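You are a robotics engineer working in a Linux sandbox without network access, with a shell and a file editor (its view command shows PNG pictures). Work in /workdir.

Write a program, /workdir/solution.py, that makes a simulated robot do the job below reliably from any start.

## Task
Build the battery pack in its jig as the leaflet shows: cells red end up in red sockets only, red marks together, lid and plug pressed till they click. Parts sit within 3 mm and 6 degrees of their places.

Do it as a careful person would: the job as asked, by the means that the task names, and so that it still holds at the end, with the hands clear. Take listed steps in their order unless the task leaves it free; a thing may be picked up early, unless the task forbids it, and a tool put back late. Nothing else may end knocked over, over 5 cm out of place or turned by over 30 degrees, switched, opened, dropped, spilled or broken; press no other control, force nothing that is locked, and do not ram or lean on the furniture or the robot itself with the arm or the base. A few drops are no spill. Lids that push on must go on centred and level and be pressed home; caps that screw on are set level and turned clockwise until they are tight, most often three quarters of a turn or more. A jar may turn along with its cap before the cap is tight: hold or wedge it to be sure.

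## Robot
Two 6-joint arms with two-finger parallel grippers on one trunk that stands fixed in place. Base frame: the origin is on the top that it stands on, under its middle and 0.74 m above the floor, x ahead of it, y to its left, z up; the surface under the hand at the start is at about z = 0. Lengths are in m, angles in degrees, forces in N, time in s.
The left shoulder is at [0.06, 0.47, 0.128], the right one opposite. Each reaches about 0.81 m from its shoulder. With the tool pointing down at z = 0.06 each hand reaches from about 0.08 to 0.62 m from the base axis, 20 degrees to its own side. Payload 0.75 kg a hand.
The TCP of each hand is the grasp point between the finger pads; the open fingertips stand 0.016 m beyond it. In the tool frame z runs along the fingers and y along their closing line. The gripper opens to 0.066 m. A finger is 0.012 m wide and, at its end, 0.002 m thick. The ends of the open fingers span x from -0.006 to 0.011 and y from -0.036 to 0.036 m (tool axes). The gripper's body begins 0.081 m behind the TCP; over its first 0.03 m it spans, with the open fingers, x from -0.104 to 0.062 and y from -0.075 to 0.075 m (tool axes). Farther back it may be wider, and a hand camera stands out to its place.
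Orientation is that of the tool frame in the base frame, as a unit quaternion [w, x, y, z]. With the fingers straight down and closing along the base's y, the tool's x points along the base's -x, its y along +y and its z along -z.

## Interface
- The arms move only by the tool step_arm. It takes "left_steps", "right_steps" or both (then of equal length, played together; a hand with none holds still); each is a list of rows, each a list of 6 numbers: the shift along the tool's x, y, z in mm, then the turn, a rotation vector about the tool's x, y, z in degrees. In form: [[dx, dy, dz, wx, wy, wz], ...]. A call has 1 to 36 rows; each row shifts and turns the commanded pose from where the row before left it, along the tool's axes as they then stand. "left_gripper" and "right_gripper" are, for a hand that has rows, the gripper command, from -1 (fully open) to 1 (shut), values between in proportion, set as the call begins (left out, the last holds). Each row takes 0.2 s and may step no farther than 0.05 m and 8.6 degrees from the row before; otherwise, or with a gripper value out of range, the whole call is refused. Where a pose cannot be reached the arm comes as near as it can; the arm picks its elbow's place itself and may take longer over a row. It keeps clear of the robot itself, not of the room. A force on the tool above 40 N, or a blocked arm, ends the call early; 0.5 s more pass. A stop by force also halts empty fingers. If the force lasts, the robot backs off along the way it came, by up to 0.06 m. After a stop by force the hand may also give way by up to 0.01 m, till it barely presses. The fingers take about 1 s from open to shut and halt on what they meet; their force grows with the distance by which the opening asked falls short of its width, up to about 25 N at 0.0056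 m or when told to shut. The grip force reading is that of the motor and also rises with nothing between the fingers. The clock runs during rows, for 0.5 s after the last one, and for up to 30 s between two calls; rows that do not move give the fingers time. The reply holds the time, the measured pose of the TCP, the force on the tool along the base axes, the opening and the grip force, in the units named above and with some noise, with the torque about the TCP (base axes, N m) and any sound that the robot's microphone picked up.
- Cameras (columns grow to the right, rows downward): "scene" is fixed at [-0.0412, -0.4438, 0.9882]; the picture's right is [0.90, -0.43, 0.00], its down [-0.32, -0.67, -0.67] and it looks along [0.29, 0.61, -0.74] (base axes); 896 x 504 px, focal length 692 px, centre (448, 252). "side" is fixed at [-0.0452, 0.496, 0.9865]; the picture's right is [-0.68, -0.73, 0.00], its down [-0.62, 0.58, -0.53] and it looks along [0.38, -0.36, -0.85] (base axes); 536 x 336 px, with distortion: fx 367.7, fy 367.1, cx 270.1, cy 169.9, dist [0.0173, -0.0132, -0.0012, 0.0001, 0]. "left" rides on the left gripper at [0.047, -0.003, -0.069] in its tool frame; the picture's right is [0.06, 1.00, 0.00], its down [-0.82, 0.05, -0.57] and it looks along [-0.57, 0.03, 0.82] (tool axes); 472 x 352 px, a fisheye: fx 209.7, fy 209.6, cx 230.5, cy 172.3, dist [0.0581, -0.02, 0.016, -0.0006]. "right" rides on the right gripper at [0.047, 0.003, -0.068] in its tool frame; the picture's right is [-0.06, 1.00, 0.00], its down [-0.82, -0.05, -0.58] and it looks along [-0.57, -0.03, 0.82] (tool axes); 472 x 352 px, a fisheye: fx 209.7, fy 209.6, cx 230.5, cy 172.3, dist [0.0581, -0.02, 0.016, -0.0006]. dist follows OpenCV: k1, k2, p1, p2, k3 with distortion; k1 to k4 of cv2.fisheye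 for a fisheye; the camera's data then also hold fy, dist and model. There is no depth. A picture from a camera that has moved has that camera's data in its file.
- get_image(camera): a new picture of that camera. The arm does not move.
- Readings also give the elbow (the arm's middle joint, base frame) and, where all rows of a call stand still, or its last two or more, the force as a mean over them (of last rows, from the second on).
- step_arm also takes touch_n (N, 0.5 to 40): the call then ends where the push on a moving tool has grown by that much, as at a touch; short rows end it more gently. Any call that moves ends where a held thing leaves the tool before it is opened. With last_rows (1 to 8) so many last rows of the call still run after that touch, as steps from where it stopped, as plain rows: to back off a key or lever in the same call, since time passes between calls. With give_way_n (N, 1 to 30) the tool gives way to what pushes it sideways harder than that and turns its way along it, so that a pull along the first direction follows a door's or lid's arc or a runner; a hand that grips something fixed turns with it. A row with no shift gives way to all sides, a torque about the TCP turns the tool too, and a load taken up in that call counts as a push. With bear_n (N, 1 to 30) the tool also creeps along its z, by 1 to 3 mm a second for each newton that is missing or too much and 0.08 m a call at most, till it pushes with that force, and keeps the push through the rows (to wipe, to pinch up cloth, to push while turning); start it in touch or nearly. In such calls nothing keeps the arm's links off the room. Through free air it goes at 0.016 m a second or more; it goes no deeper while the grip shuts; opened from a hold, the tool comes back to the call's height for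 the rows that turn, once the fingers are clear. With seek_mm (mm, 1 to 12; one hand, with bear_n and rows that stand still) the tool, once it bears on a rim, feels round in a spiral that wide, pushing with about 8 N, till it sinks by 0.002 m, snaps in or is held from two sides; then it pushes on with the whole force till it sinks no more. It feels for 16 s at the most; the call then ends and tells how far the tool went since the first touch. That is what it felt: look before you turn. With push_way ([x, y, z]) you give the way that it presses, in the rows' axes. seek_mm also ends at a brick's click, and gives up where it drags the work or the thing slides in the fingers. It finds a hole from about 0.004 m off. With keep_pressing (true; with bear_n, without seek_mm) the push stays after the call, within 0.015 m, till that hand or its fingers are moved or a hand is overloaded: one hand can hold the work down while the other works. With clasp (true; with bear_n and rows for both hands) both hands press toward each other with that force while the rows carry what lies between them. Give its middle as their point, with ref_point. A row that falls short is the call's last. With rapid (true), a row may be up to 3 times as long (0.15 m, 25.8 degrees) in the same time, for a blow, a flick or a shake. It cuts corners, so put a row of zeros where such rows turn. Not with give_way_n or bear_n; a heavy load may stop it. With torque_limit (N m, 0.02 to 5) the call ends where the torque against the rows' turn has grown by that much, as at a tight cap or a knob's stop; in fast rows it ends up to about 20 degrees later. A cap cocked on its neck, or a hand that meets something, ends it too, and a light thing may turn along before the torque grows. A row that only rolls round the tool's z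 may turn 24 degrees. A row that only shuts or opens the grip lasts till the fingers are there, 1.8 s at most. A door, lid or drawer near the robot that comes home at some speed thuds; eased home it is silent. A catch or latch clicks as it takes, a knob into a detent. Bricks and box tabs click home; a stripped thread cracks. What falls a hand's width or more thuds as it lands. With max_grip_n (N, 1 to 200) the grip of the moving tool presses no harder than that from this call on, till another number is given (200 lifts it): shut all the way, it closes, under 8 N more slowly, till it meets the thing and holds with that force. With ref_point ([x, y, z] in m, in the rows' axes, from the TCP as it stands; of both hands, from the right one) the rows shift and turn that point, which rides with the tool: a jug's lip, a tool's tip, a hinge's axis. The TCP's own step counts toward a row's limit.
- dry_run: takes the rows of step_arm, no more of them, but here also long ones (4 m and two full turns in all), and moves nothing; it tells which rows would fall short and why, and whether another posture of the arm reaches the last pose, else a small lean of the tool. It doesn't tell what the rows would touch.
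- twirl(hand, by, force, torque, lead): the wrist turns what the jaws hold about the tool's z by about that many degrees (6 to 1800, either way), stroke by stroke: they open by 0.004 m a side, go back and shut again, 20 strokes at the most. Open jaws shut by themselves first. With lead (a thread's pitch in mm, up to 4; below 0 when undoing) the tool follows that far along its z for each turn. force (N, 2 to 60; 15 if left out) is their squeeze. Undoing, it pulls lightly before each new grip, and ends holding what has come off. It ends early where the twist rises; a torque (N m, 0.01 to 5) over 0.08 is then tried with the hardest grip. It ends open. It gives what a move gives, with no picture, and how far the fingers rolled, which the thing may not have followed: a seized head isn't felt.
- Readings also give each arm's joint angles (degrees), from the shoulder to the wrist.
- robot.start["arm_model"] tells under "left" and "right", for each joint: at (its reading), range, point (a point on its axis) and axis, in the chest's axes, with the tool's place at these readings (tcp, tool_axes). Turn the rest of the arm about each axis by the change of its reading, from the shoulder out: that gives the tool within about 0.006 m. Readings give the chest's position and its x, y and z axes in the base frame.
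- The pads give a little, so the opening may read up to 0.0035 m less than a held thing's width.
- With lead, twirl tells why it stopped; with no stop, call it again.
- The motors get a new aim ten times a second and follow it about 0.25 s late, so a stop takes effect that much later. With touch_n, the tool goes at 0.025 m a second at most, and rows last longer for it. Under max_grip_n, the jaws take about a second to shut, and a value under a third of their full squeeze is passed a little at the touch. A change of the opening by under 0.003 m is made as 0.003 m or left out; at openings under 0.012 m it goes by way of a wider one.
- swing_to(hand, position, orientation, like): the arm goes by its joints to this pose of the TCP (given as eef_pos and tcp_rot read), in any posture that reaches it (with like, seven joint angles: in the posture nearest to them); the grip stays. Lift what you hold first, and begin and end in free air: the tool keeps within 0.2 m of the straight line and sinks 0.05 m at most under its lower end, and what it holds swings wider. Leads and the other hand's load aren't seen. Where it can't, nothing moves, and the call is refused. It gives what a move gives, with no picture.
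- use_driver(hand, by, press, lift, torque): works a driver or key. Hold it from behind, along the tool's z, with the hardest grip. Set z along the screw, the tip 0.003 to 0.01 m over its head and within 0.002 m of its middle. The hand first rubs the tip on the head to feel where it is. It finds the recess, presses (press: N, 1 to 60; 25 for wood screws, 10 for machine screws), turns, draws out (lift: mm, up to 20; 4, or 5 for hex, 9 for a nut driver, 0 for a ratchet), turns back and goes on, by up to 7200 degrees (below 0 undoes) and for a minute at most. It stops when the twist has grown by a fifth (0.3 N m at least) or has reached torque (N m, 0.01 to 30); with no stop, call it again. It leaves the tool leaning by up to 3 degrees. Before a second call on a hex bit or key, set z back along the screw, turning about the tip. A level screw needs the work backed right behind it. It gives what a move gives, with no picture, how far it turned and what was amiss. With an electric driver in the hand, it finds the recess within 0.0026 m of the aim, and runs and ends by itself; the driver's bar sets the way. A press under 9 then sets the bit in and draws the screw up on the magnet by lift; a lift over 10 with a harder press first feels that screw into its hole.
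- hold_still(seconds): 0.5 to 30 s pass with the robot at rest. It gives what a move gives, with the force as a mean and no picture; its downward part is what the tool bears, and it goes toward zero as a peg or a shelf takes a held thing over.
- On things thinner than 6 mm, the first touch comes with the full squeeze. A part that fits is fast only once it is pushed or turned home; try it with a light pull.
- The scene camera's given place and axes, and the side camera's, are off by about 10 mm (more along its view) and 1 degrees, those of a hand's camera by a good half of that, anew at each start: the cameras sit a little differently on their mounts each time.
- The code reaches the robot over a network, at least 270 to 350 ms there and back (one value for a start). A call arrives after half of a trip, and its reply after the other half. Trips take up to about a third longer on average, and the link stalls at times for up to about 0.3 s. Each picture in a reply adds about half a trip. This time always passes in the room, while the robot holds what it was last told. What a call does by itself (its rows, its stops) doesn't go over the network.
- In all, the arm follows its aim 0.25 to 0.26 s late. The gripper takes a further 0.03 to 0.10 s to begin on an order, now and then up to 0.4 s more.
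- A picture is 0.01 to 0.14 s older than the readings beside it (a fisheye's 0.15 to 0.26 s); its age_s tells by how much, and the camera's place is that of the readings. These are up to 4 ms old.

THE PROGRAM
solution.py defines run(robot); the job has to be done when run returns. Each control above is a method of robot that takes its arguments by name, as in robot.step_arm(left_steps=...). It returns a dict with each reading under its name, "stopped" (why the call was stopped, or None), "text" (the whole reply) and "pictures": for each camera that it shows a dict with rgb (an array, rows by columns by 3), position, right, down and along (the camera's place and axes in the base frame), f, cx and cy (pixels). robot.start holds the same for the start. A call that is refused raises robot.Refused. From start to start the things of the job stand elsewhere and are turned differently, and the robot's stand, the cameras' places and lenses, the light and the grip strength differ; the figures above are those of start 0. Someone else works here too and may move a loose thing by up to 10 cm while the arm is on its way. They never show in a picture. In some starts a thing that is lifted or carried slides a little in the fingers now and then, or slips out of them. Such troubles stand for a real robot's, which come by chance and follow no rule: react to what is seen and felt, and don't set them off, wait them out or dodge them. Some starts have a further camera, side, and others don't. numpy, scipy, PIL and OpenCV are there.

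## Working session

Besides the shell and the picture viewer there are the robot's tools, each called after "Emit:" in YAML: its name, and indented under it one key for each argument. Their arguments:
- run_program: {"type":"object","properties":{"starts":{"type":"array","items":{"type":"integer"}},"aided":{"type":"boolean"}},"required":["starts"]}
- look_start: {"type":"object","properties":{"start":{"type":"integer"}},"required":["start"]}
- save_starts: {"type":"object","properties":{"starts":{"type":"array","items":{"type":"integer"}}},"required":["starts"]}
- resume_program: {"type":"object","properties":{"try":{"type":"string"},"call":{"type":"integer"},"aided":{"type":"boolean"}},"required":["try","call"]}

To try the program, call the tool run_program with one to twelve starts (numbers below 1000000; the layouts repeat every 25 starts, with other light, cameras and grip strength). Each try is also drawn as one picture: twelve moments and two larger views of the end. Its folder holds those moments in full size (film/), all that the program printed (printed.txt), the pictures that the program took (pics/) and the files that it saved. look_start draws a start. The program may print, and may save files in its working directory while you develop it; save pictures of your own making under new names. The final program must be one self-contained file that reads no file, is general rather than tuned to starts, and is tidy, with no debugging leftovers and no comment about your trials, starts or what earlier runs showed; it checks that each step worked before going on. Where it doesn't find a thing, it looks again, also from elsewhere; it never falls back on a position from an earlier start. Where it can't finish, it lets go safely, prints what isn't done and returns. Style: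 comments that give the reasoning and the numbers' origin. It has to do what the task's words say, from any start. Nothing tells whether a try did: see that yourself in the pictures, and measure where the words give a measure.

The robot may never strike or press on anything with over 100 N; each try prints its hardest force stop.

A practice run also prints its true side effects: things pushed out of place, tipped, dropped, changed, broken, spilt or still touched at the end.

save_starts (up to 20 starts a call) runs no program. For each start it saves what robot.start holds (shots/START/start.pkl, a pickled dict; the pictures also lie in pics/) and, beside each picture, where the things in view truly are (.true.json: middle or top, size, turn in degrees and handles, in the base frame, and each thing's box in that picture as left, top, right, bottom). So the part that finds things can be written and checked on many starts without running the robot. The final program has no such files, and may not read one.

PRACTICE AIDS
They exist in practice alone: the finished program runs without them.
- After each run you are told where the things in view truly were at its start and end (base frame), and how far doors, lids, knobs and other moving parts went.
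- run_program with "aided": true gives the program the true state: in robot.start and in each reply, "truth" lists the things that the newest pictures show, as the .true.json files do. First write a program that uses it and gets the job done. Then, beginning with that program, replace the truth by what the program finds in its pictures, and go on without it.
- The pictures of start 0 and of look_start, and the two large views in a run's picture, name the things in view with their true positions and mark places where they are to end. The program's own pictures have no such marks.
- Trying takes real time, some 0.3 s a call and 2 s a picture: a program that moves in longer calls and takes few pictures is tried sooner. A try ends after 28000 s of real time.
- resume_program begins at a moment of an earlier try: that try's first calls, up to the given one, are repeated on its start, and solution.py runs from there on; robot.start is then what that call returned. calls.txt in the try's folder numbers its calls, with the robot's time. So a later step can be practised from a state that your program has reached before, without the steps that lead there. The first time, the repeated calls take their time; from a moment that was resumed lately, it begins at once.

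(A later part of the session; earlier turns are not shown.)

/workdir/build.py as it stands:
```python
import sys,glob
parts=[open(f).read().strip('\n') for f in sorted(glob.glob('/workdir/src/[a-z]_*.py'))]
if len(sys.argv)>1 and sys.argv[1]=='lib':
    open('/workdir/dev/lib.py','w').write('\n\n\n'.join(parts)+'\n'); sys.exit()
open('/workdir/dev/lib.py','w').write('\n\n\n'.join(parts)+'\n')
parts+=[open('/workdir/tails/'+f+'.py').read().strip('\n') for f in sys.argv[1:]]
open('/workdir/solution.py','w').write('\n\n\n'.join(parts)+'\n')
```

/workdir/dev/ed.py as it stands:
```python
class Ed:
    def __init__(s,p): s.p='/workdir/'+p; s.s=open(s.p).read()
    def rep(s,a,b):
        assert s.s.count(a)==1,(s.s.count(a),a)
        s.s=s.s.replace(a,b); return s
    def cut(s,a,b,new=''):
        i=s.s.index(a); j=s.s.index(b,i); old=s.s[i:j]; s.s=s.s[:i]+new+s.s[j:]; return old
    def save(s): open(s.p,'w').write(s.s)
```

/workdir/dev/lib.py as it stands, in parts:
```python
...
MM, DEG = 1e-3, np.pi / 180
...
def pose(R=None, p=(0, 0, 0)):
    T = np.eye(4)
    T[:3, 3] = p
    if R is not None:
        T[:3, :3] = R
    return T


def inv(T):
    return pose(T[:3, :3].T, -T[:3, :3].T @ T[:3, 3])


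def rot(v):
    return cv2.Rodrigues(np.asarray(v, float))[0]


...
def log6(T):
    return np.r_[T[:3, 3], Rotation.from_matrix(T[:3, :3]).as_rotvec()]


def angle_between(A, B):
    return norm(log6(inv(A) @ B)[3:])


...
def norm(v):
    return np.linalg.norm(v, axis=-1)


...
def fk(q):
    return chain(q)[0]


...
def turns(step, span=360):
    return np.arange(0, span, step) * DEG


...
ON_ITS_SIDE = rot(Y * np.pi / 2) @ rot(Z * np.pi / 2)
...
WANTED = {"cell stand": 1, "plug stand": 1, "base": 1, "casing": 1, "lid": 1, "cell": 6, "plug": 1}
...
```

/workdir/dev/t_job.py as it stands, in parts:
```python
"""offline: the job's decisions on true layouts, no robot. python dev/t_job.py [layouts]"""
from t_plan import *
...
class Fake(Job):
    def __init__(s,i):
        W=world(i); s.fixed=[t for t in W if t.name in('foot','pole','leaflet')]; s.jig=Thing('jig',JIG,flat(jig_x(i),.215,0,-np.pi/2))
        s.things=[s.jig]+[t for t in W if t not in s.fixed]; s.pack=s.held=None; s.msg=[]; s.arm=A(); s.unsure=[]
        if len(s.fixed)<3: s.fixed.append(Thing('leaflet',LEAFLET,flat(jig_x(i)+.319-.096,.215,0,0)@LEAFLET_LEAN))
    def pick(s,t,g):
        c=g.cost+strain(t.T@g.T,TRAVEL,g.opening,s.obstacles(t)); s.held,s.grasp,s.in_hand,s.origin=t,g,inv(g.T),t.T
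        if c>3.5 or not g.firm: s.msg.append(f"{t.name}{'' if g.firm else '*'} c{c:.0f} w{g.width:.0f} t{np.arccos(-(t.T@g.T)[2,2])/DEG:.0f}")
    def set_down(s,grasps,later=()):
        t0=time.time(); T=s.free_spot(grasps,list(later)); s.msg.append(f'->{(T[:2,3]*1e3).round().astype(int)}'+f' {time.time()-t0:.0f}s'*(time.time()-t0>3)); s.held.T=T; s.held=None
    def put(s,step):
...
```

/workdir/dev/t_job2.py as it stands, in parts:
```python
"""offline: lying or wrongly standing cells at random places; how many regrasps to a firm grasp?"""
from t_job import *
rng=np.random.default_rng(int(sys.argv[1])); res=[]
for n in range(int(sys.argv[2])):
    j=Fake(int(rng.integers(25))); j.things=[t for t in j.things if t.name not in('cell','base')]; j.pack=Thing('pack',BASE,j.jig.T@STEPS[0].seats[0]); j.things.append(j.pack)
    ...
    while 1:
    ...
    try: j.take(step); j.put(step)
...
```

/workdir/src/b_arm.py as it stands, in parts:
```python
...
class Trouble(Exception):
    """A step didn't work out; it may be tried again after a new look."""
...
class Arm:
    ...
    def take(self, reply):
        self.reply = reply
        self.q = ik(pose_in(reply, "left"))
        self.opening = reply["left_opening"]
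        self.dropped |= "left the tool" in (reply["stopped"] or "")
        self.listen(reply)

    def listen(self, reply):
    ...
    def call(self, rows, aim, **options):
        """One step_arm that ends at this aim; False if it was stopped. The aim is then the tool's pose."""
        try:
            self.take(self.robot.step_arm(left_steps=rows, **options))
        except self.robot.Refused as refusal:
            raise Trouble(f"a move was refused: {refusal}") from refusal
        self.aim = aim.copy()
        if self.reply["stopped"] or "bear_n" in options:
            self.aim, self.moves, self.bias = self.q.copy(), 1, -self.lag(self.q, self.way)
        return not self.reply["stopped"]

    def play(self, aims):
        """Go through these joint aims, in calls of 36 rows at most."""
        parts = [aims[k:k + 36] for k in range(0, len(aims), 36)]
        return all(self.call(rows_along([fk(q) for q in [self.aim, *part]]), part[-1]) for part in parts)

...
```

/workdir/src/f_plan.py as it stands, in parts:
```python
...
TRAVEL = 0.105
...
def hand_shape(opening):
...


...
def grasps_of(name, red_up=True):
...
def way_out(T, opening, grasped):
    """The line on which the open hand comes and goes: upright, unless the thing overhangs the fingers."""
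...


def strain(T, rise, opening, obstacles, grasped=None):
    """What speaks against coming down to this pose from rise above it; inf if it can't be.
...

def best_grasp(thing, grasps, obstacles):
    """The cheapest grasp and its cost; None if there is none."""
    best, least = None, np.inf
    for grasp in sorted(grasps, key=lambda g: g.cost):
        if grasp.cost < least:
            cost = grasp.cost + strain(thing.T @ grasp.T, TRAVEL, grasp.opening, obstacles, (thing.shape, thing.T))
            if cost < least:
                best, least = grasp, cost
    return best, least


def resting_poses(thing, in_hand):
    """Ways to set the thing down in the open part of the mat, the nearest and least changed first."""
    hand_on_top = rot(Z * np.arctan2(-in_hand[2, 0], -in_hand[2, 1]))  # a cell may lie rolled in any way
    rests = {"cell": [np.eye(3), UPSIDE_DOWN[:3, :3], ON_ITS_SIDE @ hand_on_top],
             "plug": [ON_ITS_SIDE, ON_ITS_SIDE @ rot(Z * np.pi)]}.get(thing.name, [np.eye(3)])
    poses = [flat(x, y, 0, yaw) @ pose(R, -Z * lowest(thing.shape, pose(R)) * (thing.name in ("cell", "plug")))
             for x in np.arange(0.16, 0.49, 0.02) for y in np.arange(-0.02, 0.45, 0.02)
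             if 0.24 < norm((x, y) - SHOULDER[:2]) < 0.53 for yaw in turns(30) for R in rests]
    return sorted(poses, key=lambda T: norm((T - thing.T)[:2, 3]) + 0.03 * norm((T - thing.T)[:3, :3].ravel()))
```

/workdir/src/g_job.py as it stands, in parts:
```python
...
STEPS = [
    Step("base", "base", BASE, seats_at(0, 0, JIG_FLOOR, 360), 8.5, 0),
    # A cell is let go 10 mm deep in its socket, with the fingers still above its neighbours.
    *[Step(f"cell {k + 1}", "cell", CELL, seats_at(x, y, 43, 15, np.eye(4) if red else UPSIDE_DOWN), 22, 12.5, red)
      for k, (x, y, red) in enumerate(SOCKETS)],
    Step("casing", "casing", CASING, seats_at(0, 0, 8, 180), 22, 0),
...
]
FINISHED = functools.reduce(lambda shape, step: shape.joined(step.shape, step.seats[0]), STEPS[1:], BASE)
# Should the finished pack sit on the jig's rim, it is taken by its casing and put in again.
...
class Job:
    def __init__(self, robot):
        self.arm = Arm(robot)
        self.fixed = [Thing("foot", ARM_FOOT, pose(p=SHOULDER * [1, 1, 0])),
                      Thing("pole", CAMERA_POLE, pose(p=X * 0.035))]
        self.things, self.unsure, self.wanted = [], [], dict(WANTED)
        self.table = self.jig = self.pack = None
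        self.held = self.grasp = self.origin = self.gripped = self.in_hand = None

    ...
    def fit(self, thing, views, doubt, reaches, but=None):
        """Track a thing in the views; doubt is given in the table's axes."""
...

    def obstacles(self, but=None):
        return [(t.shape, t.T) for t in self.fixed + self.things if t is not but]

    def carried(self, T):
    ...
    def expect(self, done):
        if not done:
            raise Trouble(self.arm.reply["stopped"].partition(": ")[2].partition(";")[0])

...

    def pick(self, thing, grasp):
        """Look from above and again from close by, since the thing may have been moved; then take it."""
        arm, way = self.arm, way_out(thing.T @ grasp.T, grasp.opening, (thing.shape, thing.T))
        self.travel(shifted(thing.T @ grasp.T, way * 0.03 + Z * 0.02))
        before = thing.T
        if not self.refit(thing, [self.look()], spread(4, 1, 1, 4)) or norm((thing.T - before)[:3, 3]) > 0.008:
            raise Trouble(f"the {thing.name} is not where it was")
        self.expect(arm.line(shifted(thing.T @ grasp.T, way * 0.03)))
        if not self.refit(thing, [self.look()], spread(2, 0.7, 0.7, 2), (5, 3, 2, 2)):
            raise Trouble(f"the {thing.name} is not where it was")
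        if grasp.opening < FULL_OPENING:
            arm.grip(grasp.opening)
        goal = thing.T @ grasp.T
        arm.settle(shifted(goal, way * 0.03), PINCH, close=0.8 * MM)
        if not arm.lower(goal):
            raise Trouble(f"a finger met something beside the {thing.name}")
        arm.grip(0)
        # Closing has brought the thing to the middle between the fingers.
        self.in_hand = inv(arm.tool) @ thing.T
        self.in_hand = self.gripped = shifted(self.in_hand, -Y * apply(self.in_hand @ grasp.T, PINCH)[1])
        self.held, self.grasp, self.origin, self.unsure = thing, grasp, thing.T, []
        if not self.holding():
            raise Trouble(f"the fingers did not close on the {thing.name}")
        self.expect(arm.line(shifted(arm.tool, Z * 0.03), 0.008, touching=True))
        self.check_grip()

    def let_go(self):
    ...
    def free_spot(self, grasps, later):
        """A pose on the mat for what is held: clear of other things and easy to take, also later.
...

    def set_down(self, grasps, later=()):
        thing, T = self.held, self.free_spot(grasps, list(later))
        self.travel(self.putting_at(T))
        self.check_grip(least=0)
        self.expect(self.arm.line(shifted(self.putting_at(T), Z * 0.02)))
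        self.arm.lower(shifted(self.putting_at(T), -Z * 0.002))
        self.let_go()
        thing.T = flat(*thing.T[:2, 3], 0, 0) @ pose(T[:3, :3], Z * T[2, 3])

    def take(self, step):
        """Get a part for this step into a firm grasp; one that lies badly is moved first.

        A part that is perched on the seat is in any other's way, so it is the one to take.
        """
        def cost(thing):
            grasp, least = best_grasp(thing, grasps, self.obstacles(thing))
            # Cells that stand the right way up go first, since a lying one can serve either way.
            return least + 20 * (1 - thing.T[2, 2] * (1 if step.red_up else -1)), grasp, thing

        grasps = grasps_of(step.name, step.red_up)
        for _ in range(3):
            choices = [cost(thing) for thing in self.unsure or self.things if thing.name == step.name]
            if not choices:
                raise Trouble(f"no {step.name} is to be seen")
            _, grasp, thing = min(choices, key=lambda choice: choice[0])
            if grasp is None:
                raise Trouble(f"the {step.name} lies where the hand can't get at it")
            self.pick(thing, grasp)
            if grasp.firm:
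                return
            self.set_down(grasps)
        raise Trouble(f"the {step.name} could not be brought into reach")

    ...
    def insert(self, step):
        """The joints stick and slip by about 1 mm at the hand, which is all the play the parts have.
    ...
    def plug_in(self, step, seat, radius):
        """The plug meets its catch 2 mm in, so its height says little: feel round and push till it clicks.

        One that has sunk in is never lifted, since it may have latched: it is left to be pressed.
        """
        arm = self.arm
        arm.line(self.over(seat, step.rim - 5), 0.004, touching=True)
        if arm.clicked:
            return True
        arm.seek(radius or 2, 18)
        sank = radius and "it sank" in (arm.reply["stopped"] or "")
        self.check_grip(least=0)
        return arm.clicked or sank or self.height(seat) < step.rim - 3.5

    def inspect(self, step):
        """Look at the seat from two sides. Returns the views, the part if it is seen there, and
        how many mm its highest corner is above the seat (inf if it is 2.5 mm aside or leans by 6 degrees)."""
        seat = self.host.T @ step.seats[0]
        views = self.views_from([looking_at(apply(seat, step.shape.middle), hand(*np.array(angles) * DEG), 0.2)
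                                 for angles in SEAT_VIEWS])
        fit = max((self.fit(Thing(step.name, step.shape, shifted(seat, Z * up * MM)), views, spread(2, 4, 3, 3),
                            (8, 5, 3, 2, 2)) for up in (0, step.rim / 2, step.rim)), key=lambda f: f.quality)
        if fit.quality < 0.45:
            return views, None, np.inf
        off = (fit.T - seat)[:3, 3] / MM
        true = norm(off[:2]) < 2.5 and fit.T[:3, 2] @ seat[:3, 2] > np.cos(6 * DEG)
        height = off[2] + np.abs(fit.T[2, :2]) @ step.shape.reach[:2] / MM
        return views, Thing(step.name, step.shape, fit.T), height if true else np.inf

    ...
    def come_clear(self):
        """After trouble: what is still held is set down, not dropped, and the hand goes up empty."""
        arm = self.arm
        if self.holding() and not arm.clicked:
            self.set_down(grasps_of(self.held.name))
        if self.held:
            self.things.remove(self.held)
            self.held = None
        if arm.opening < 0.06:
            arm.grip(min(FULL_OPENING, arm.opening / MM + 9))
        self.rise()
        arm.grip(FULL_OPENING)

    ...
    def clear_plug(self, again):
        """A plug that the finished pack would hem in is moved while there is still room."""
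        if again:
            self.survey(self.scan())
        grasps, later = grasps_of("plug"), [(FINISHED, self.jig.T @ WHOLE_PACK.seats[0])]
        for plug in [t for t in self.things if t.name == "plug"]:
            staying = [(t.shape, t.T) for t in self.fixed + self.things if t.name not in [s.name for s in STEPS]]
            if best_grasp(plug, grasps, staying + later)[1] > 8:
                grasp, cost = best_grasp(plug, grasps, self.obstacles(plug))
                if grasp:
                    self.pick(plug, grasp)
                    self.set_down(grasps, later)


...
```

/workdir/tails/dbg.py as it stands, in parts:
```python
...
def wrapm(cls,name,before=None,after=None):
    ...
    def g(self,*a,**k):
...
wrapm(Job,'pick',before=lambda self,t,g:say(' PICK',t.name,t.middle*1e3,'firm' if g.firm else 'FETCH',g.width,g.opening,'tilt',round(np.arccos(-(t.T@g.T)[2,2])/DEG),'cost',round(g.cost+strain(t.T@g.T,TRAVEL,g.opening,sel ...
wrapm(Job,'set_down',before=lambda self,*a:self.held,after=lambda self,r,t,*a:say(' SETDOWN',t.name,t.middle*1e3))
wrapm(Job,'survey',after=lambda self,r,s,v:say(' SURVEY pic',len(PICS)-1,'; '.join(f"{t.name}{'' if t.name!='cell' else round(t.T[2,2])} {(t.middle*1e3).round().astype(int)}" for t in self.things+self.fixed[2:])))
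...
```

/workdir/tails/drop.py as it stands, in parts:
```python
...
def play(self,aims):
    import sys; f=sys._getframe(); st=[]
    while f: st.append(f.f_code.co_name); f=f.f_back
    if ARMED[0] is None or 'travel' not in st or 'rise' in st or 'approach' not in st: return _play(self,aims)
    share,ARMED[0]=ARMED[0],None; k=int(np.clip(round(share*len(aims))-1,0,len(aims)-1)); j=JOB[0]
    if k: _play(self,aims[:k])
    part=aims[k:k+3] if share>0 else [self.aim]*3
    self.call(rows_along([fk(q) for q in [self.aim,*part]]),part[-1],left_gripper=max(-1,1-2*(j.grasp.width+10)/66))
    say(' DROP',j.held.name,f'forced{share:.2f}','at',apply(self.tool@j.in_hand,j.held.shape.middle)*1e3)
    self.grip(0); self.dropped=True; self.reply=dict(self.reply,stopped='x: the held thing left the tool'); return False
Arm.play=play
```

```bash
cd /workdir && grep -h "stopped in row" runs/*/log.txt | sed -E 's/.*(stopped in row)/\1/; s/ open .*//; s/\[.*//; s/[0-9]+(\.[0-9]+)?/N/g' | sort | uniq -c | sort -rn | head -12 | cut -c1-200
cat > /tmp/e1.py <<'EOF'
import sys; sys.path.insert(0,'/workdir/dev')
from ed import Ed
e=Ed('src/b_arm.py')
e.rep('''        self.opening = reply["left_opening"]
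        self.dropped |= "left the tool" in (reply["stopped"] or "")
''','''        self.opening = reply["left_opening"]
        self.stop = (reply["stopped"] or "out of reach" * ("out of reach" in reply["text"])).partition(";")[0]
        self.dropped |= "left the tool" in self.stop
''')
e.rep('''        """One step_arm that ends at this aim; False if it was stopped. The aim is then the tool's pose."""''',
'''        """One step_arm that ends at this aim; False if it stopped or fell short. The aim is then the tool's pose."""''')
e.rep('''        if self.reply["stopped"] or "bear_n" in options:''','''        if self.stop or "bear_n" in options:''')
e.rep('''        return not self.reply["stopped"]
''','''        return not self.stop
''')
e.rep('''        """Go through these joint aims, in calls of 36 rows at most."""
        parts = [aims[k:k + 36] for k in range(0, len(aims), 36)]
''','''        """Go through these joint aims. step_arm takes 36 rows of 50 mm and 8.6 degrees at most."""
        path = []
        for a, b in zip([self.aim, *aims], aims):
            step = log6(inv(fk(a)) @ fk(b))
            count = 1 + int(max(norm(step[:3]) / 0.048, norm(step[3:]) / (8.2 * DEG)))
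            path.extend(np.linspace(a, b, count + 1)[1:])
        parts = [path[k:k + 36] for k in range(0, len(path), 36)]
''')
e.save()

e=Ed('src/f_plan.py')
e.rep('''def best_grasp(thing, grasps, obstacles):
    """The cheapest grasp and its cost; None if there is none."""
    best, least = None, np.inf
    for grasp in sorted(grasps, key=lambda g: g.cost):
        if grasp.cost < least:
            cost = grasp.cost + strain(thing.T @ grasp.T, TRAVEL, grasp.opening, obstacles, (thing.shape, thing.T))
''','''def best_grasp(thing, grasps, obstacles, failed=()):
    """The cheapest grasp and its cost; None if there is none. Those like a failed tool pose cost extra."""
    best, least = None, np.inf
    for grasp in sorted(grasps, key=lambda g: g.cost):
        if grasp.cost < least:
            T = thing.T @ grasp.T
            cost = grasp.cost + strain(T, TRAVEL, grasp.opening, obstacles, (thing.shape, thing.T)) + \\
                3 * sum(angle_between(T, tool) < 25 * DEG for tool in failed)
''')
e.rep('''             "plug": [ON_ITS_SIDE, ON_ITS_SIDE @ rot(Z * np.pi)]}''','''             "plug": [ON_ITS_SIDE @ rot(Z * roll) for roll in turns(90)]}''')
e.save()

e=Ed('src/g_job.py')
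e.rep('''        self.things, self.unsure, self.wanted = [], [], dict(WANTED)
''','''        self.things, self.unsure, self.failed, self.wanted = [], [], [], dict(WANTED)
''')
e.rep('''    def obstacles(self, but=None):
        return [(t.shape, t.T) for t in self.fixed + self.things if t is not but]
''','''    def obstacles(self, *but):
        return [(t.shape, t.T) for t in self.fixed + self.things if t not in but]
''')
e.rep('''            raise Trouble(self.arm.reply["stopped"].partition(": ")[2].partition(";")[0])''','''            raise Trouble(self.arm.stop.rpartition(": ")[2])''')
e.rep('''    def pick(self, thing, grasp):
        """Look from above and again from close by, since the thing may have been moved; then take it."""
        arm, way = self.arm, way_out(thing.T @ grasp.T, grasp.opening, (thing.shape, thing.T))
''','''    def grasp_for(self, thing, grasps, without=None):
        """The best grasp and its cost, mindful of those that failed while the thing lay here."""
        failed = [tool for place, tool in self.failed if norm(place - thing.middle) < 0.006]
        return best_grasp(thing, grasps, self.obstacles(thing, without), failed)

    def pick(self, thing, grasp):
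        """Look from above and again from close by, since the thing may have been moved; then take it."""
        arm, way = self.arm, way_out(thing.T @ grasp.T, grasp.opening, (thing.shape, thing.T))
        self.failed.append((thing.middle, thing.T @ grasp.T))  # till it proves good
''')
e.rep('''            raise Trouble(f"the fingers did not close on the {thing.name}")
''','''            raise Trouble(f"the fingers did not close on the {thing.name}")
        if grasp.firm:
            self.failed.pop()
''')
e.rep('''    def take(self, step):
''','''    def make_room(self, thing, grasps):
        """Move away a loose part that keeps the hand from this thing."""
        for other in sorted(self.things, key=lambda other: norm(other.middle - thing.middle)):
            if other is not thing and other.name in PARTS:
                blocked = self.grasp_for(thing, grasps, without=other)[0]
                grasp = blocked and self.grasp_for(other, grasps_of(other.name))[0]
                if grasp:
                    self.pick(other, grasp)
                    return self.set_down([(hand_shape(blocked.opening), thing.T @ blocked.T)])
        raise Trouble(f"the {thing.name} lies where the hand can't get at it")

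    def take(self, step):
''')
e.rep('''            grasp, least = best_grasp(thing, grasps, self.obstacles(thing))
''','''            grasp, least = self.grasp_for(thing, grasps)
''')
e.rep('''                raise Trouble(f"the {step.name} lies where the hand can't get at it")
            self.pick(thing, grasp)
            if grasp.firm:
                return
            self.set_down(grasps)
''','''                self.make_room(thing, grasps)
                continue
            self.pick(thing, grasp)
            if grasp.firm:
                return
            self.set_down(grasps=grasps)
''')
e.rep('''    def set_down(self, grasps, later=()):
        thing, T = self.held, self.free_spot(grasps, list(later))
''','''    def set_down(self, later=(), grasps=None):
        thing, T = self.held, self.free_spot(grasps or grasps_of(self.held.name), list(later))
''')
e.rep('''            self.set_down(grasps_of(self.held.name))
''','''            self.set_down()
''')
e.rep('''if t.name not in [s.name for s in STEPS]]''','''if t.name not in PARTS]''')
e.rep('''                grasp, cost = best_grasp(plug, grasps, self.obstacles(plug))
                if grasp:
                    self.pick(plug, grasp)
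                    self.set_down(grasps, later)
''','''                grasp = self.grasp_for(plug, grasps)[0]
                if grasp:
                    self.pick(plug, grasp)
                    self.set_down(later)
''')
e.rep('''FINISHED = functools''','''PARTS = {step.name for step in STEPS}
FINISHED = functools''')
e.rep('''(arm.reply["stopped"] or "")''','''arm.stop''')
e.rep('''(inf if it is 2.5 mm aside or leans by 6 degrees)''','''(inf if it is 4.5 mm aside or leans by 6 degrees)''')
e.rep('''        if fit.quality < 0.45:
            return views, None, np.inf''','''        if fit.quality < 0.52:
            return views, None, np.inf''')
e.rep('''norm(off[:2]) < 2.5 and''','''norm(off[:2]) < 4.5 and''')
e.save()

e=Ed('dev/t_job.py')
e.rep("s.unsure=[]","s.unsure=[]; s.failed=[]")
e.rep('''    def set_down(s,grasps,later=()):
        t0=time.time(); T=s.free_spot(grasps,list(later))''','''    def set_down(s,later=(),grasps=None):
        t0=time.time(); T=s.free_spot(grasps or grasps_of(s.held.name),list(later))''')
e.rep("s.held,s.grasp,s.in_hand,s.origin=t,g,inv(g.T),t.T","s.held,s.grasp,s.in_hand,s.origin=t,g,inv(g.T),t.T; g.firm or s.failed.append((t.middle,t.T@g.T))")
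e.save()
e=Ed('tails/dbg.py')
e.rep("wrapm(Job,'set_down',before=lambda self,*a:self.held,after=lambda self,r,t,*a:say","wrapm(Job,'set_down',before=lambda self,*a,**k:self.held,after=lambda self,r,t,*a,**k:say")
e.save()
e=Ed('tails/drop.py')
e.rep("self.reply=dict(self.reply,stopped='x: the held thing left the tool')","self.stop='x: the held thing left the tool'")
e.save()
EOF
python /tmp/e1.py && python build.py lib && python dev/t_job.py 2>&1 | cut -c1-200
```

```text
     36 stopped in row N (left hand): it sank and bears again, or is held from two sides; the commanded pose is now th 
     21 stopped in row N (left hand): the held thing left the tool; the commanded pose is now the measured one 
      4 stopped in row N (left hand): the force on the tool changed by as much as was asked; the commanded pose now li 
      2 stopped in row N (left hand): it sank and bears again, or is held from two sides; the commanded pose is now the measured one']
0 3s n12 lid* c9 w23 t30; ->[360  40]
1 4s n13 lid* c8 w59 t40; ->[340  20]; plug* c7 w30 t0; ->[460 440]
2 3s n12 casing* c9 w3 t30; ->[480 160]
3 4s n12 plug* c4 w22 t0; ->[480 440]
4 4s n13 casing* c7 w59 t40; ->[480 160]; lid* c7 w23 t20; ->[340  20]; plug* c4 w22 t0; ->[480 440]; plug c4 w22 t30
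5 3s n12 casing* c5 w59 t30; ->[480 160]
6 4s n12 casing* c6 w59 t40; ->[360  40]
7 5s n12 plug c6 w22 t30; ->[440 320]
8 4s n11 casing* c7 w3 t20; ->[480 160]; plug* c5 w22 t0; ->[480 260]
9 4s n13 lid* c8 w59 t40; ->[380  60]; plug* c6 w30 t0; ->[400 420]
10 3s n13 casing* c7 w3 t20; ->[380  60]
11 4s n13 plug* c5 w22 t10; ->[420 300]
12 3s n12 
13 3s n12 casing c4 w59 t20
14 5s n13 base* c6 w52 t40; ->[160 160]
15 4s n13 casing* c6 w59 t40; ->[480 160]; plug* c4 w22 t5; ->[460 320]
16 3s n12 casing* c6 w3 t10; ->[480 160]
17 3s n12 plug* c4 w22 t10; ->[480 280]
18 3s n12 
19 4s n12 base* c5 w9 t0; ->[160   0]; plug* c4 w22 t0; ->[480 440]
20 3s n13 
21 3s n12 plug* c4 w22 t0; ->[480 440]
22 3s n12 casing* c7 w3 t20; ->[380  60]; plug* c4 w22 t0; ->[440 440]
23 3s n12 
24 3s n12 casing* c6 w3 t10; ->[380  60]
```

```bash
cd /workdir && cat > /tmp/e2.py <<'EOF'
import sys; sys.path.insert(0,'/workdir/dev')
from ed import Ed
e=Ed('src/b_arm.py')
e.rep('''        self.stop = (reply["stopped"] or "out of reach" * ("out of reach" in reply["text"])).partition(";")[0]
''','''        self.stop = (reply["stopped"] or "").partition(";")[0].rpartition(": ")[2]
        if not self.stop and "out of reach" in reply["text"]:
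            self.stop = "the pose is out of reach"
''')
e.save()
e=Ed('src/g_job.py')
e.rep('''raise Trouble(self.arm.stop.rpartition(": ")[2])''','''raise Trouble(self.arm.stop)''')
e.rep('''raise Trouble(f"a finger met something beside the {thing.name}")''','''raise Trouble(arm.stop or f"a finger met something beside the {thing.name}")''')
e.save()
e=Ed('tails/drop.py')
e.rep("self.stop='x: the held thing left the tool'","self.stop='the held thing left the tool'")
e.save()
EOF
python /tmp/e2.py && python build.py lib && (python dev/t_job2.py 5 60 > /tmp/a.txt 2>&1 & python dev/t_job2.py 6 60 > /tmp/b.txt 2>&1; wait; cat /tmp/a.txt /tmp/b.txt | grep -c .; cat /tmp/a.txt /tmp/b.txt | grep "TROUBLE\|lid\|casing\|plug\|Error" | cut -c1-200)
```

```text
120
L [447.  53.] 1s casing* c6 w3 t10; ->[480 200]; cell* c10 w21 t20; ->[300  80]; cell c7 w21 t45
L [448. -49.] 0s TROUBLE the cell lies where the hand can't get at it
L [353. 407.] 1s TROUBLE the cell lies where the hand can't get at it
```

```bash
cd /workdir && python build.py dbg f1 drop
```

```text
(no output)
```

Emit:
run_program:
  starts: [26,34,45,41,43]
  aided: true

```text
start 26: the program ran to its end; ended at 1252 s after 762 calls; force stops 0; side effects: none; picture: runs/024_start26/film.png
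truly, at the start (base frame, m): pack base middle [0.287, 0.058, 0.043], turned 165.0 degrees; pack cell middle [0.221, 0.216, 0.035], turned -165.0 degrees; pack cell middle [0.257, 0.431, 0.04], turned -97.0 degrees; pack cell middle [0.308, 0.425, 0.04], turned -97.0 degrees; pack cell middle [0.303, 0.377, 0.04], turned -97.0 degrees; pack cell middle [0.423, 0.256, 0.035], turned 118.0 degrees; pack cell middle [0.36, 0.419, 0.04], turned -97.0 degrees; pack casing middle [0.153, 0.135, 0.035], turned 0.0 degrees; contact lid middle [0.399, -0.062, 0.01], turned 3.0 degrees; safety plug middle [0.471, 0.38, 0.01], turned -149.0 degrees; cell stand middle [0.306, 0.401, 0.011], turned -97.0 degrees; leaflet middle [0.629, -0.505, 0.133], turned -90.0 degrees; plug stand middle [0.439, 0.367, 0.007], turned -100.0 degrees; motor arm middle [0.408, -0.273, 0.018], turned -86.0 degrees; motor arm middle [0.337, -0.273, 0.018], turned -89.0 degrees; motor arm middle [0.265, -0.273, 0.018], turned -93.0 degrees
truly, at the end (base frame, m): pack base middle [0.311, 0.214, 0.051], turned -90.0 degrees; pack cell middle [0.323, 0.215, 0.051], turned -102.0 degrees; pack cell middle [0.323, 0.189, 0.051], turned -103.0 degrees; pack cell middle [0.299, 0.239, 0.051], turned -142.0 degrees; pack cell middle [0.323, 0.24, 0.051], turned -117.0 degrees; pack cell middle [0.298, 0.19, 0.051], turned -170.0 degrees; pack cell middle [0.298, 0.215, 0.051], turned -124.0 degrees; pack casing middle [0.311, 0.214, 0.051], turned -90.0 degrees; contact lid middle [0.311, 0.214, 0.097], turned -90.0 degrees; safety plug middle [0.31, 0.226, 0.113], turned 88.0 degrees; leaflet middle [0.629, -0.505, 0.133], turned -90.0 degrees; cell stand middle [0.305, 0.401, 0.011], turned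 -97.0 degrees; motor arm middle [0.408, -0.273, 0.018], turned -86.0 degrees; motor arm middle [0.337, -0.273, 0.018], turned -89.0 degrees; plug stand middle [0.439, 0.367, 0.007], turned -100.0 degrees; leaflet middle [0.6, 0.176, 0.133], turned -91.0 degrees
cell 1: the held thing left the tool
cell 2: the held thing left the tool
cell 4: the held thing left the tool
plug: the held thing left the tool
The battery pack is built.

start 34: the program ran to its end; ended at 1080 s after 616 calls; force stops 0; side effects: none; picture: runs/024_start34/film.png
truly, at the start (base frame, m): pack base middle [0.455, 0.191, 0.043], turned 122.0 degrees; pack cell middle [0.212, 0.281, 0.035], turned -117.0 degrees; pack cell middle [0.209, 0.39, 0.04], turned -88.0 degrees; pack cell middle [0.188, 0.459, 0.035], turned -37.0 degrees; pack cell middle [0.263, 0.344, 0.04], turned -88.0 degrees; pack cell middle [0.472, 0.305, 0.035], turned 98.0 degrees; pack cell middle [0.313, 0.394, 0.04], turned -88.0 degrees; pack casing middle [0.131, 0.132, 0.035], turned 107.0 degrees; contact lid middle [0.433, -0.033, 0.01], turned -114.0 degrees; safety plug middle [0.423, 0.39, 0.013], turned -40.0 degrees; leaflet middle [0.629, -0.505, 0.133], turned -90.0 degrees; motor arm middle [0.408, -0.273, 0.018], turned -86.0 degrees; motor arm middle [0.337, -0.273, 0.018], turned -89.0 degrees; cell stand middle [0.262, 0.368, 0.011], turned -88.0 degrees; motor arm middle [0.265, -0.273, 0.018], turned -93.0 degrees; plug stand middle [0.437, 0.367, 0.007], turned -98.0 degrees
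truly, at the end (base frame, m): pack base middle [0.31, 0.215, 0.051], turned -90.0 degrees; pack cell middle [0.298, 0.19, 0.051], turned -132.0 degrees; pack cell middle [0.156, 0.406, 0.01], turned 134.0 degrees; pack cell middle [0.323, 0.215, 0.051], turned -4.0 degrees; pack cell middle [0.298, 0.215, 0.051], turned -103.0 degrees; pack cell middle [0.299, 0.24, 0.051], turned 35.0 degrees; pack cell middle [0.322, 0.24, 0.051], turned -118.0 degrees; pack casing middle [0.131, 0.132, 0.035], turned 107.0 degrees; contact lid middle [0.433, -0.033, 0.01], turned -114.0 degrees; safety plug middle [0.423, 0.39, 0.013], turned -40.0 degrees; cell stand middle [0.261, 0.368, 0.011], turned -88.0 degrees; leaflet middle [0.629, -0.505, 0.133], turned -90.0 degrees; motor arm middle [0.408, -0.273, 0.018], turned -86.0 degrees; motor arm middle [0.337, -0.273, 0.018], turned -89.0 degrees; motor arm middle [0.265, -0.273, 0.018], turned -93.0 degrees; plug stand middle [0.437, 0.367, 0.007], turned -98.0 degrees
cell 1: the held thing left the tool
cell 2: the held thing left the tool
cell 4: the held thing left the tool
cell 6: the pose is out of reach
cell 6: the pose is out of reach
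cell 6: the pose is out of reach
cell 6: the pose is out of reach
cell 6: the pose is out of reach
cell 6: the pose is out of reach
cell 6: the pose is out of reach
cell 6: the pose is out of reach
Stopped: gave up on the cell 6.
Not done: cell 6, casing, lid, plug, pack in the jig.

start 45: the program ran to its end; ended at 1221 s after 723 calls; force stops 0; side effects: none; picture: runs/024_start45/film.png
truly, at the start (base frame, m): pack base middle [0.162, 0.141, 0.043], turned -88.0 degrees; pack cell middle [0.192, 0.294, 0.035], turned 132.0 degrees; pack cell middle [0.256, 0.399, 0.04], turned -92.0 degrees; pack cell middle [0.205, 0.486, 0.035], turned 90.0 degrees; pack cell middle [0.306, 0.349, 0.04], turned -92.0 degrees; pack cell middle [0.358, 0.347, 0.04], turned -92.0 degrees; pack cell middle [0.36, 0.395, 0.04], turned -92.0 degrees; pack casing middle [0.457, 0.252, 0.035], turned 157.0 degrees; contact lid middle [0.283, 0.015, 0.01], turned -80.0 degrees; safety plug middle [0.427, 0.439, 0.007], turned 24.0 degrees; leaflet middle [0.629, -0.505, 0.133], turned -90.0 degrees; motor arm middle [0.408, -0.273, 0.018], turned -86.0 degrees; motor arm middle [0.337, -0.273, 0.018], turned -89.0 degrees; motor arm middle [0.265, -0.273, 0.018], turned -93.0 degrees; cell stand middle [0.307, 0.373, 0.011], turned -92.0 degrees; motor arm middle [0.202, -0.273, 0.018], turned -88.0 degrees
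truly, at the end (base frame, m): pack base middle [0.31, 0.215, 0.051], turned -90.0 degrees; pack cell middle [0.323, 0.214, 0.051], turned 174.0 degrees; pack cell middle [0.298, 0.215, 0.051], turned -121.0 degrees; pack cell middle [0.299, 0.189, 0.051], turned -114.0 degrees; pack cell middle [0.323, 0.239, 0.051], turned -162.0 degrees; pack cell middle [0.298, 0.24, 0.051], turned -123.0 degrees; pack cell middle [0.323, 0.189, 0.051], turned 41.0 degrees; pack casing middle [0.311, 0.214, 0.051], turned 90.0 degrees; contact lid middle [0.31, 0.215, 0.097], turned -91.0 degrees; safety plug middle [0.311, 0.227, 0.113], turned 88.0 degrees; cell stand middle [0.307, 0.373, 0.011], turned -92.0 degrees; leaflet middle [0.629, -0.505, 0.133], turned -90.0 degrees; motor arm middle [0.408, -0.273, 0.018], turned -86.0 degrees; motor arm middle [0.337, -0.273, 0.018], turned -89.0 degrees; plug stand middle [0.435, 0.376, 0.007], turned -90.0 degrees; motor arm middle [0.265, -0.273, 0.018], turned -93.0 degrees
cell 1: the held thing left the tool
cell 2: the held thing left the tool
cell 4: the held thing left the tool
plug: the held thing left the tool
The battery pack is built.

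start 41: the program ran to its end; ended at 1339 s after 772 calls; force stops 0; side effects: none; picture: runs/024_start41/film.png
truly, at the start (base frame, m): pack base middle [0.17, 0.215, 0.043], turned 125.0 degrees; pack cell middle [0.298, 0.082, 0.035], turned 0.0 degrees; pack cell middle [0.245, 0.412, 0.04], turned -93.0 degrees; pack cell middle [0.272, 0.489, 0.035], turned 128.0 degrees; pack cell middle [0.295, 0.362, 0.04], turned -93.0 degrees; pack cell middle [0.479, 0.202, 0.035], turned -151.0 degrees; pack cell middle [0.349, 0.407, 0.04], turned -93.0 degrees; pack casing middle [0.508, 0.109, 0.035], turned -130.0 degrees; contact lid middle [0.381, 0.008, 0.01], turned 105.0 degrees; safety plug middle [0.531, 0.343, 0.007], turned -28.0 degrees; speed controller middle [0.275, -0.14, 0.005], turned -82.0 degrees; flight controller middle [0.355, -0.14, 0.005], turned -104.0 degrees; flight camera middle [0.425, -0.141, 0.013], turned -78.0 degrees; cell stand middle [0.296, 0.386, 0.011], turned -93.0 degrees; click-in battery middle [0.515, -0.17, 0.015], turned -95.0 degrees; motor arm middle [0.315, -0.273, 0.018], turned -93.0 degrees
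truly, at the end (base frame, m): pack base middle [0.36, 0.215, 0.051], turned -90.0 degrees; pack cell middle [0.372, 0.191, 0.051], turned 26.0 degrees; pack cell middle [0.347, 0.24, 0.051], turned 35.0 degrees; pack cell middle [0.372, 0.24, 0.051], turned -99.0 degrees; pack cell middle [0.372, 0.215, 0.051], turned -122.0 degrees; pack cell middle [0.348, 0.216, 0.051], turned -124.0 degrees; pack casing middle [0.36, 0.216, 0.051], turned -90.0 degrees; contact lid middle [0.36, 0.215, 0.097], turned -90.0 degrees; safety plug middle [0.557, 0.215, 0.011], turned 111.0 degrees; motor arm middle [0.315, -0.273, 0.018], turned -93.0 degrees; motor arm middle [0.387, -0.273, 0.018], turned -89.0 degrees; motor arm middle [0.252, -0.273, 0.018], turned -88.0 degrees; cell stand middle [0.296, 0.386, 0.011], turned -93.0 degrees; motor arm middle [0.458, -0.273, 0.018], turned -86.0 degrees; plug stand middle [0.485, 0.375, 0.007], turned -90.0 degrees; leaflet middle [0.679, 0.215, 0.133], turned -90.0 degrees
cell 1: the held thing left the tool
cell 1: the held thing left the tool
cell 2: the held thing left the tool
cell 4: the held thing left the tool
plug: the held thing left the tool
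CRASH

start 43: the program ran to its end; ended at 1762 s after 1087 calls; force stops 0; side effects: none; picture: runs/024_start43/film.png
truly, at the start (base frame, m): pack base middle [0.178, -0.053, 0.043], turned -129.0 degrees; pack cell middle [0.253, 0.217, 0.035], turned -142.0 degrees; pack cell middle [0.196, 0.378, 0.04], turned -76.0 degrees; pack cell middle [0.298, 0.466, 0.035], turned 5.0 degrees; pack cell middle [0.258, 0.343, 0.04], turned -76.0 degrees; pack cell middle [0.408, 0.331, 0.035], turned -21.0 degrees; pack cell middle [0.297, 0.402, 0.04], turned -76.0 degrees; pack casing middle [0.5, 0.255, 0.035], turned -140.0 degrees; contact lid middle [0.438, 0.067, 0.01], turned -102.0 degrees; safety plug middle [0.55, 0.449, 0.007], turned -76.0 degrees; motor arm middle [0.387, -0.273, 0.018], turned -89.0 degrees; motor arm middle [0.458, -0.273, 0.018], turned -86.0 degrees; motor arm middle [0.315, -0.273, 0.018], turned -93.0 degrees; leaflet middle [0.679, -0.505, 0.133], turned -90.0 degrees; motor arm middle [0.252, -0.273, 0.018], turned -88.0 degrees; cell stand middle [0.252, 0.367, 0.011], turned -76.0 degrees
truly, at the end (base frame, m): pack base middle [0.36, 0.215, 0.051], turned -90.0 degrees; pack cell middle [0.348, 0.241, 0.051], turned 168.0 degrees; pack cell middle [0.348, 0.216, 0.051], turned -92.0 degrees; pack cell middle [0.348, 0.19, 0.051], turned -146.0 degrees; pack cell middle [0.373, 0.24, 0.051], turned -78.0 degrees; pack cell middle [0.373, 0.215, 0.051], turned -11.0 degrees; pack cell middle [0.373, 0.19, 0.051], turned 146.0 degrees; pack casing middle [0.36, 0.215, 0.051], turned 90.0 degrees; contact lid middle [0.36, 0.215, 0.097], turned -90.0 degrees; safety plug middle [0.36, 0.227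, 0.113], turned -90.0 degrees; motor arm middle [0.387, -0.273, 0.018], turned -89.0 degrees; cell stand middle [0.252, 0.367, 0.011], turned -76.0 degrees; motor arm middle [0.458, -0.273, 0.018], turned -86.0 degrees; plug stand middle [0.485, 0.375, 0.007], turned -90.0 degrees; motor arm middle [0.315, -0.273, 0.018], turned -93.0 degrees; leaflet middle [0.679, -0.505, 0.133], turned -90.0 degrees
cell 1: the held thing left the tool
cell 2: the held thing left the tool
cell 4: the held thing left the tool
cell 4: the held thing left the tool
casing: the casing did not go in
plug: the held thing left the tool
The battery pack is built.
```

```bash
cd /workdir && python dev/summ.py 024 | cut -c1-900; tail -32 runs/024_start41/log.txt | cut -c1-250; grep "PICK\|out of reach" runs/024_start34/log.txt | tail -24 | cut -c1-220
```

```text
start26 BUILT c1:2[DROP forced0.24]![odd pack cell [0.26, 0.486, 0.011] tilt 90]~+24s c2:1[DROP forced0.16]![odd pack cell [0.26, 0.486, 0.011] tilt 90][odd pack cell [0.447, 0.191, 0.011] tilt 90] c4:1[DROP forced0.05]![odd pack cell [0.26, 0.486, 0.011] tilt 90][odd pack cell [0.447, 0.191, 0.011] tilt 90] c6:1(Fce) lid:1(Fli)P plug:1s~+2s{thud'] o}[DROP forced0.44]!~+11s pack in the jig:0 t 1252.0 cpu 55
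start34 FAILED c1:1{thud'] o}[DROP forced-0.20]![odd pack cell [0.156, 0.406, 0.01] tilt 90] c2:1[DROP forced0.61]![odd pack cell [0.156, 0.406, 0.01] tilt 90] c4:1[DROP forced0.17]![odd pack cell [0.156, 0.406, 0.01] tilt 90] c5:1~+40s c6:0<the pose is out of reach>![odd pack cell [0.156, 0.406, 0.01] tilt 90]<the pose is out of reach>![odd pack cell [0.156, 0.406, 0.01] tilt 90](Fce)<the pose is out of reach>xN![odd pack cell [0.156, 0.406, 0.01] tilt 90]<the pose is out of reach>![odd pack cell [0.156, 0.406, 0.01] tilt 90](Fce)<the pose is out of reach>xN![odd pack cell [0.156, 0.406, 0.01] tilt 90]<the pose is out of reach><gave up on the cell 6.><cell 6, casing, lid, plug, pack in > t 1079.8 cpu 67
start41 FAILED c1:1[DROP +2s [pick]]![DROP forced0.66]![odd pack cell [0.333, 0.325, 0.029] tilt 110] c2:1[DROP forced0.54]![odd pack cell [0.324, 0.092, 0.011] tilt 90][odd pack cell [0.333, 0.325, 0.029] tilt 110]~+38s c3:1~+39s c4:1[DROP forced0.09]![odd pack cell [0.324, 0.092, 0.011] tilt 90][odd pack cell [0.333, 0.325, 0.029] tilt 110] c5:1(Fce) c6:2~+2s~+43s casing:2s(Fca)~+63s lid:1P plug:0~+2s{thud'] o}[DROP forced0.54]p!CRASH t 1338.6 cpu 58
start43 BUILT c1:1{thud'] o}[DROP forced0.39]!~+28s c2:1{thud'] o}[DROP forced0.03]![odd pack cell [0.316, 0.505, 0.011] tilt 90] c4:1[DROP +2s [pick]]![odd pack cell [0.316, 0.505, 0.011] tilt 90]{thud, th}[DROP forced0.01]![odd pack cell [0.316, 0.505, 0.011] tilt 90][odd pack cell [0.402, 0.369, 0.011] tilt 90]~+2s~+25s c5:1~+13s c6:2(Fce)~+12s casing:1s~+12s<the casing did not go in>![MISSED pack base [0.363, 0.215, 0.055] tilt 8][MISSED pack cell [0.351, 0.24, 0.053] tilt 8][MISSED pack cell [0.351, 0.215, 0.053] tilt 172][MISSED pack cell [0.351, 0.189, 0.053] tilt 8][MISSED pack cell [0.375, 0.239, 0.056] tilt 172][MISSED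 pack cell [0.375, 0.215, 0.056] tilt 8][MISSED pack cell [0.375, 0.19, 0.056] tilt 172]~+79s lid:1P plug:1s~+2s{thud'] o}[DROP forced0.56]!(Fpl)~+8s~+27s pack in the jig:0 t 1761.9 cpu 77
start45 BUILT c1:1[DROP forced0.32]![odd pack cell [0.338, 0.39, 0.032] tilt 90]~+8s c2:1{thud'] o}[DROP forced0.37]![odd pack cell [0.268, 0.468, 0.011] tilt 90][odd pack cell [0.338, 0.39, 0.032] tilt 90]~+36s c4:1{thud'] o}[DROP forced0.53]![odd pack cell [0.268, 0.468, 0.011] tilt 90][odd pack cell [0.337, 0.391, 0.032] tilt 90][odd pack cell [0.374, 0.312, 0.011] tilt 90] c5:4 lid:1s plug:1s[DROP forced0.53]!~+21s pack in the jig:0 t 1220.4 cpu 60
   fit plug pic185 q0.34 n88 [-1.4 -0.8 -0.  -0.8 -0.7  0. ] at [361.9 223.8 120.9]
 INSPECT True -7.4 [-1.6  0.1 -7.5] pic 185
 PRESS False 1329.9
   fit plug pic187 q0.26 n84 [-1.1  0.1 -0.9  0.2 -0.7  0.3] at [362.1 224.7 112.7]
   fit plug pic187 q0.35 n85 [-1.1 -0.1 -0.1  0.3 -0.6  0. ] at [362.1 224.5 117.1]
   fit plug pic187 q0.43 n89 [-0.5 -0.6  2.4 -0.5 -3.   0.4] at [362.7 224.  123.3]
 INSPECT False inf None pic 187
Traceback (most recent call last):
  File "solution.py", line 1744, in run
    try: _run(Spy(robot))
         ~~~~^^^^^^^^^^^^
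  File "solution.py", line 1651, in run
    job.persist(step.label, functools.partial(job.mount, step))
    ~~~~~~~~~~~^^^^^^^^^^^^^^^^^^^^^^^^^^^^^^^^^^^^^^^^^^^^^^^^
  File "solution.py", line 1611, in persist
    return work(again)
  File "solution.py", line 1672, in g
    r=f(self,*a,**k)
  File "solution.py", line 1619, in mount
    if (again or step is WHOLE_PACK) and self.secure(step):
                                         ~~~~~~~~~~~^^^^^^
  File "solution.py", line 1577, in secure
    self.press(part, *step.press)
    ~~~~~~~~~~^^^^^^^^^^^^^^^^^^^
  File "solution.py", line 1672, in g
    r=f(self,*a,**k)
  File "solution.py", line 1555, in press
    touch = flat(*part.T[:3, 3], heading(self.pack.T)) @ Grasp((0, 0, top + 3.5), 0, 0, 0, 0, 0).T
                  ^^^^^^
AttributeError: 'NoneType' object has no attribute 'T'

END t 1338.6 cpu 58
 PICK cell [159.5 396.4  11.3] firm 21 30 tilt 38 cost 14.9 q [ -85.   -3.  150.   21.   68. -137.]
  call t713.6 {}  ["left hand out of reach, approached as far as the arm can: row 4 (row 4: the arm would meet the robot's body; short by 0.005 m and 0.0 degrees)"] open 0.0659 F [0.8, -0.9, 7.1] 
PRINT cell 6: the pose is out of reach
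 PICK cell [159.5 396.1  11.9] firm 21 30 tilt 36 cost 12.9 q [-85.  -3. 149.  20.  67.  44.]
  call t766.7 {}  ["left hand out of reach, approached as far as the arm can: row 4 (row 4: the arm would meet the robot's body; short by 0.005 m and 0.0 degrees)"] open 0.0659 F [-2.2, -3.0, 11.6] 
PRINT cell 6: the pose is out of reach
 PICK cell [159.6 396.3  11. ] FETCH 21 30 tilt 15 cost 16.8 q [-51. -17. 153.  -0.  59.  86.]
  call t817.0 {}  ["left hand out of reach, approached as far as the arm can: row 4 (row 4: the arm would meet the robot's body; short by 0.009 m and 0.0 degrees)"] open 0.0659 F [-0.4, -0.3, 2.4] 
PRINT cell 6: the pose is out of reach
 PICK cell [159.8 396.2  11.9] FETCH 21 30 tilt 15 cost 16.4 q [-49. -17. 153.   1.  59. -92.]
  call t867.4 {}  ["left hand out of reach, approached as far as the arm can: row 4 (row 4: the arm would meet the robot's body; short by 0.011 m and 0.0 degrees)"] open 0.0659 F [0.5, -0.5, 3.4] 
PRINT cell 6: the pose is out of reach
 PICK cell [159.4 396.3  11.3] firm 21 30 tilt 38 cost 14.7 q [ -85.   -3.  150.   21.   68. -136.]
  call t920.9 {}  ["left hand out of reach, approached as far as the arm can: row 4 (row 4: the arm would meet the robot's body; short by 0.004 m and 0.0 degrees)"] open 0.0659 F [-1.7, -3.0, 11.9] 
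PRINT cell 6: the pose is out of reach
 PICK cell [159.5 396.3  11.3] FETCH 21 30 tilt 15 cost 17.1 q [-51. -17. 153.  -0.  59.  87.]
  call t973.4 {}  ["left hand out of reach, approached as far as the arm can: row 4 (row 4: the arm would meet the robot's body; short by 0.008 m and 0.0 degrees)"] open 0.0659 F [0.3, -1.3, 3.5] 
PRINT cell 6: the pose is out of reach
 PICK cell [159.7 396.3  11.2] FETCH 21 30 tilt 15 cost 16.7 q [-49. -17. 153.   0.  59. -91.]
  call t1023.9 {}  ["left hand out of reach, approached as far as the arm can: row 4 (row 4: the arm would meet the robot's body; short by 0.009 m and 0.0 degrees)"] open 0.0659 F [0.6, -0.1, 3.8] 
PRINT cell 6: the pose is out of reach
 PICK cell [159.7 396.3  11.2] firm 21 30 tilt 38 cost 18.2 q [-87.  -1. 149.  20.  67.  42.]
  call t1076.7 {}  ["left hand out of reach, approached as far as the arm can: row 4 (row 4: the arm would meet the robot's body; short by 0.005 m and 0.0 degrees)"] open 0.0659 F [-1.7, -2.7, 11.9] 
PRINT cell 6: the pose is out of reach
```

```bash
cd /workdir && awk '/^STEP cell 6/,/^STEP lid/' runs/024_start43/log.txt | grep -v "^   fit\|SURVEY" | cut -c1-200 | head -70
```

```text
STEP cell 6 t 726.7
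 PICK cell [402.7 371.1  11.7] FETCH 21 40 tilt 0 cost 9.1 q [-15.  17. 109.   0.  54.  -9.]
 SETDOWN cell [401.3 399.5  10.5]
 PICK cell [401.3 399.5  10.5] firm 21 40 tilt 35 cost 6.1 q [-8. 39. 79. -5. 97. -7.]
 SLID cell +12s [ 1.9  0.1  1.7 -0.2 -1.3  0.3] pic 125
  line [-0.9 -0.2 25.3 -0.1 -0.4  0. ] -> [ 0.6 -1.  19.2 -0.  -0.   0. ] F [-6.4, 3.2, 1.1]
  line [ 0.5  0.2 25.8  0.4  0.3  0. ] -> [-0.3 -0.4 16.9  0.2 -0.2  0. ] F [1.3, 0.6, 2.6]
  line [-0.3 -0.4 16.9  0.2 -0.2  0. ] -> [-1.4 -0.5 13.6  0.  -0.3  0. ] F [2.1, 0.2, 1.8]
 INSPECT True 4.2 [0.4 0.3 3.9] pic 130
STEP casing t 846.7
 PICK casing [500.7 256.8  36.3] firm 59.2 66 tilt 0 cost 0.6 q [-25.  31.  77.  -0.  73. -66.]
 SLID casing +12s [-0.3  0.1  9.7 -0.2  1.5  0.2] pic 143
PRINT casing: the casing did not go in
 SETDOWN casing [459.8 219.5  36. ]
 INSPECT False inf None pic 155
 TRUTH MISSED pack base [0.363, 0.215, 0.055] tilt 8 yaw -90.0 pic 164
 TRUTH MISSED pack cell [0.351, 0.24, 0.053] tilt 8 yaw 168.0 pic 164
 TRUTH MISSED pack cell [0.351, 0.215, 0.053] tilt 172 yaw -91.0 pic 164
 TRUTH MISSED pack cell [0.351, 0.189, 0.053] tilt 8 yaw -144.0 pic 164
 TRUTH MISSED pack cell [0.375, 0.239, 0.056] tilt 172 yaw -78.0 pic 164
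 TRUTH MISSED pack cell [0.375, 0.215, 0.056] tilt 8 yaw -10.0 pic 164
 TRUTH MISSED pack cell [0.375, 0.19, 0.056] tilt 172 yaw 146.0 pic 164
 PICK casing [460.4 219.6  36.5] firm 59.2 66 tilt 0 cost 0.5 q [-32.  28.  82.  -0.  71.  57.]
 SLID casing +79s [ 0.5  0.1  3.7  0.2  0.2 -0.2] pic 171
  line [-0.4  0.8 25.2  0.  -0.4 -0.2] -> [-0.7  0.5 15.9  0.   0.2 -0.3] F [0.3, -0.4, 2.3]
  line [-0.7  0.5 15.9  0.   0.2 -0.3] -> [ 3.8 -1.2  6.8 -0.5 -0.7 -0.1] F [-1.4, 0.3, 16.2]
  call t1422.2 {'bear_n': 9, 'seek_mm': 4} stopped in row 3 (left hand): it sank and bears again, or is held from two sides; the commanded pose is now th ['the left tool went since the first touch: [-
 INSPECT True 1.5 [-0.6 -1.5  1. ] pic 180
STEP lid t 1432.5
```

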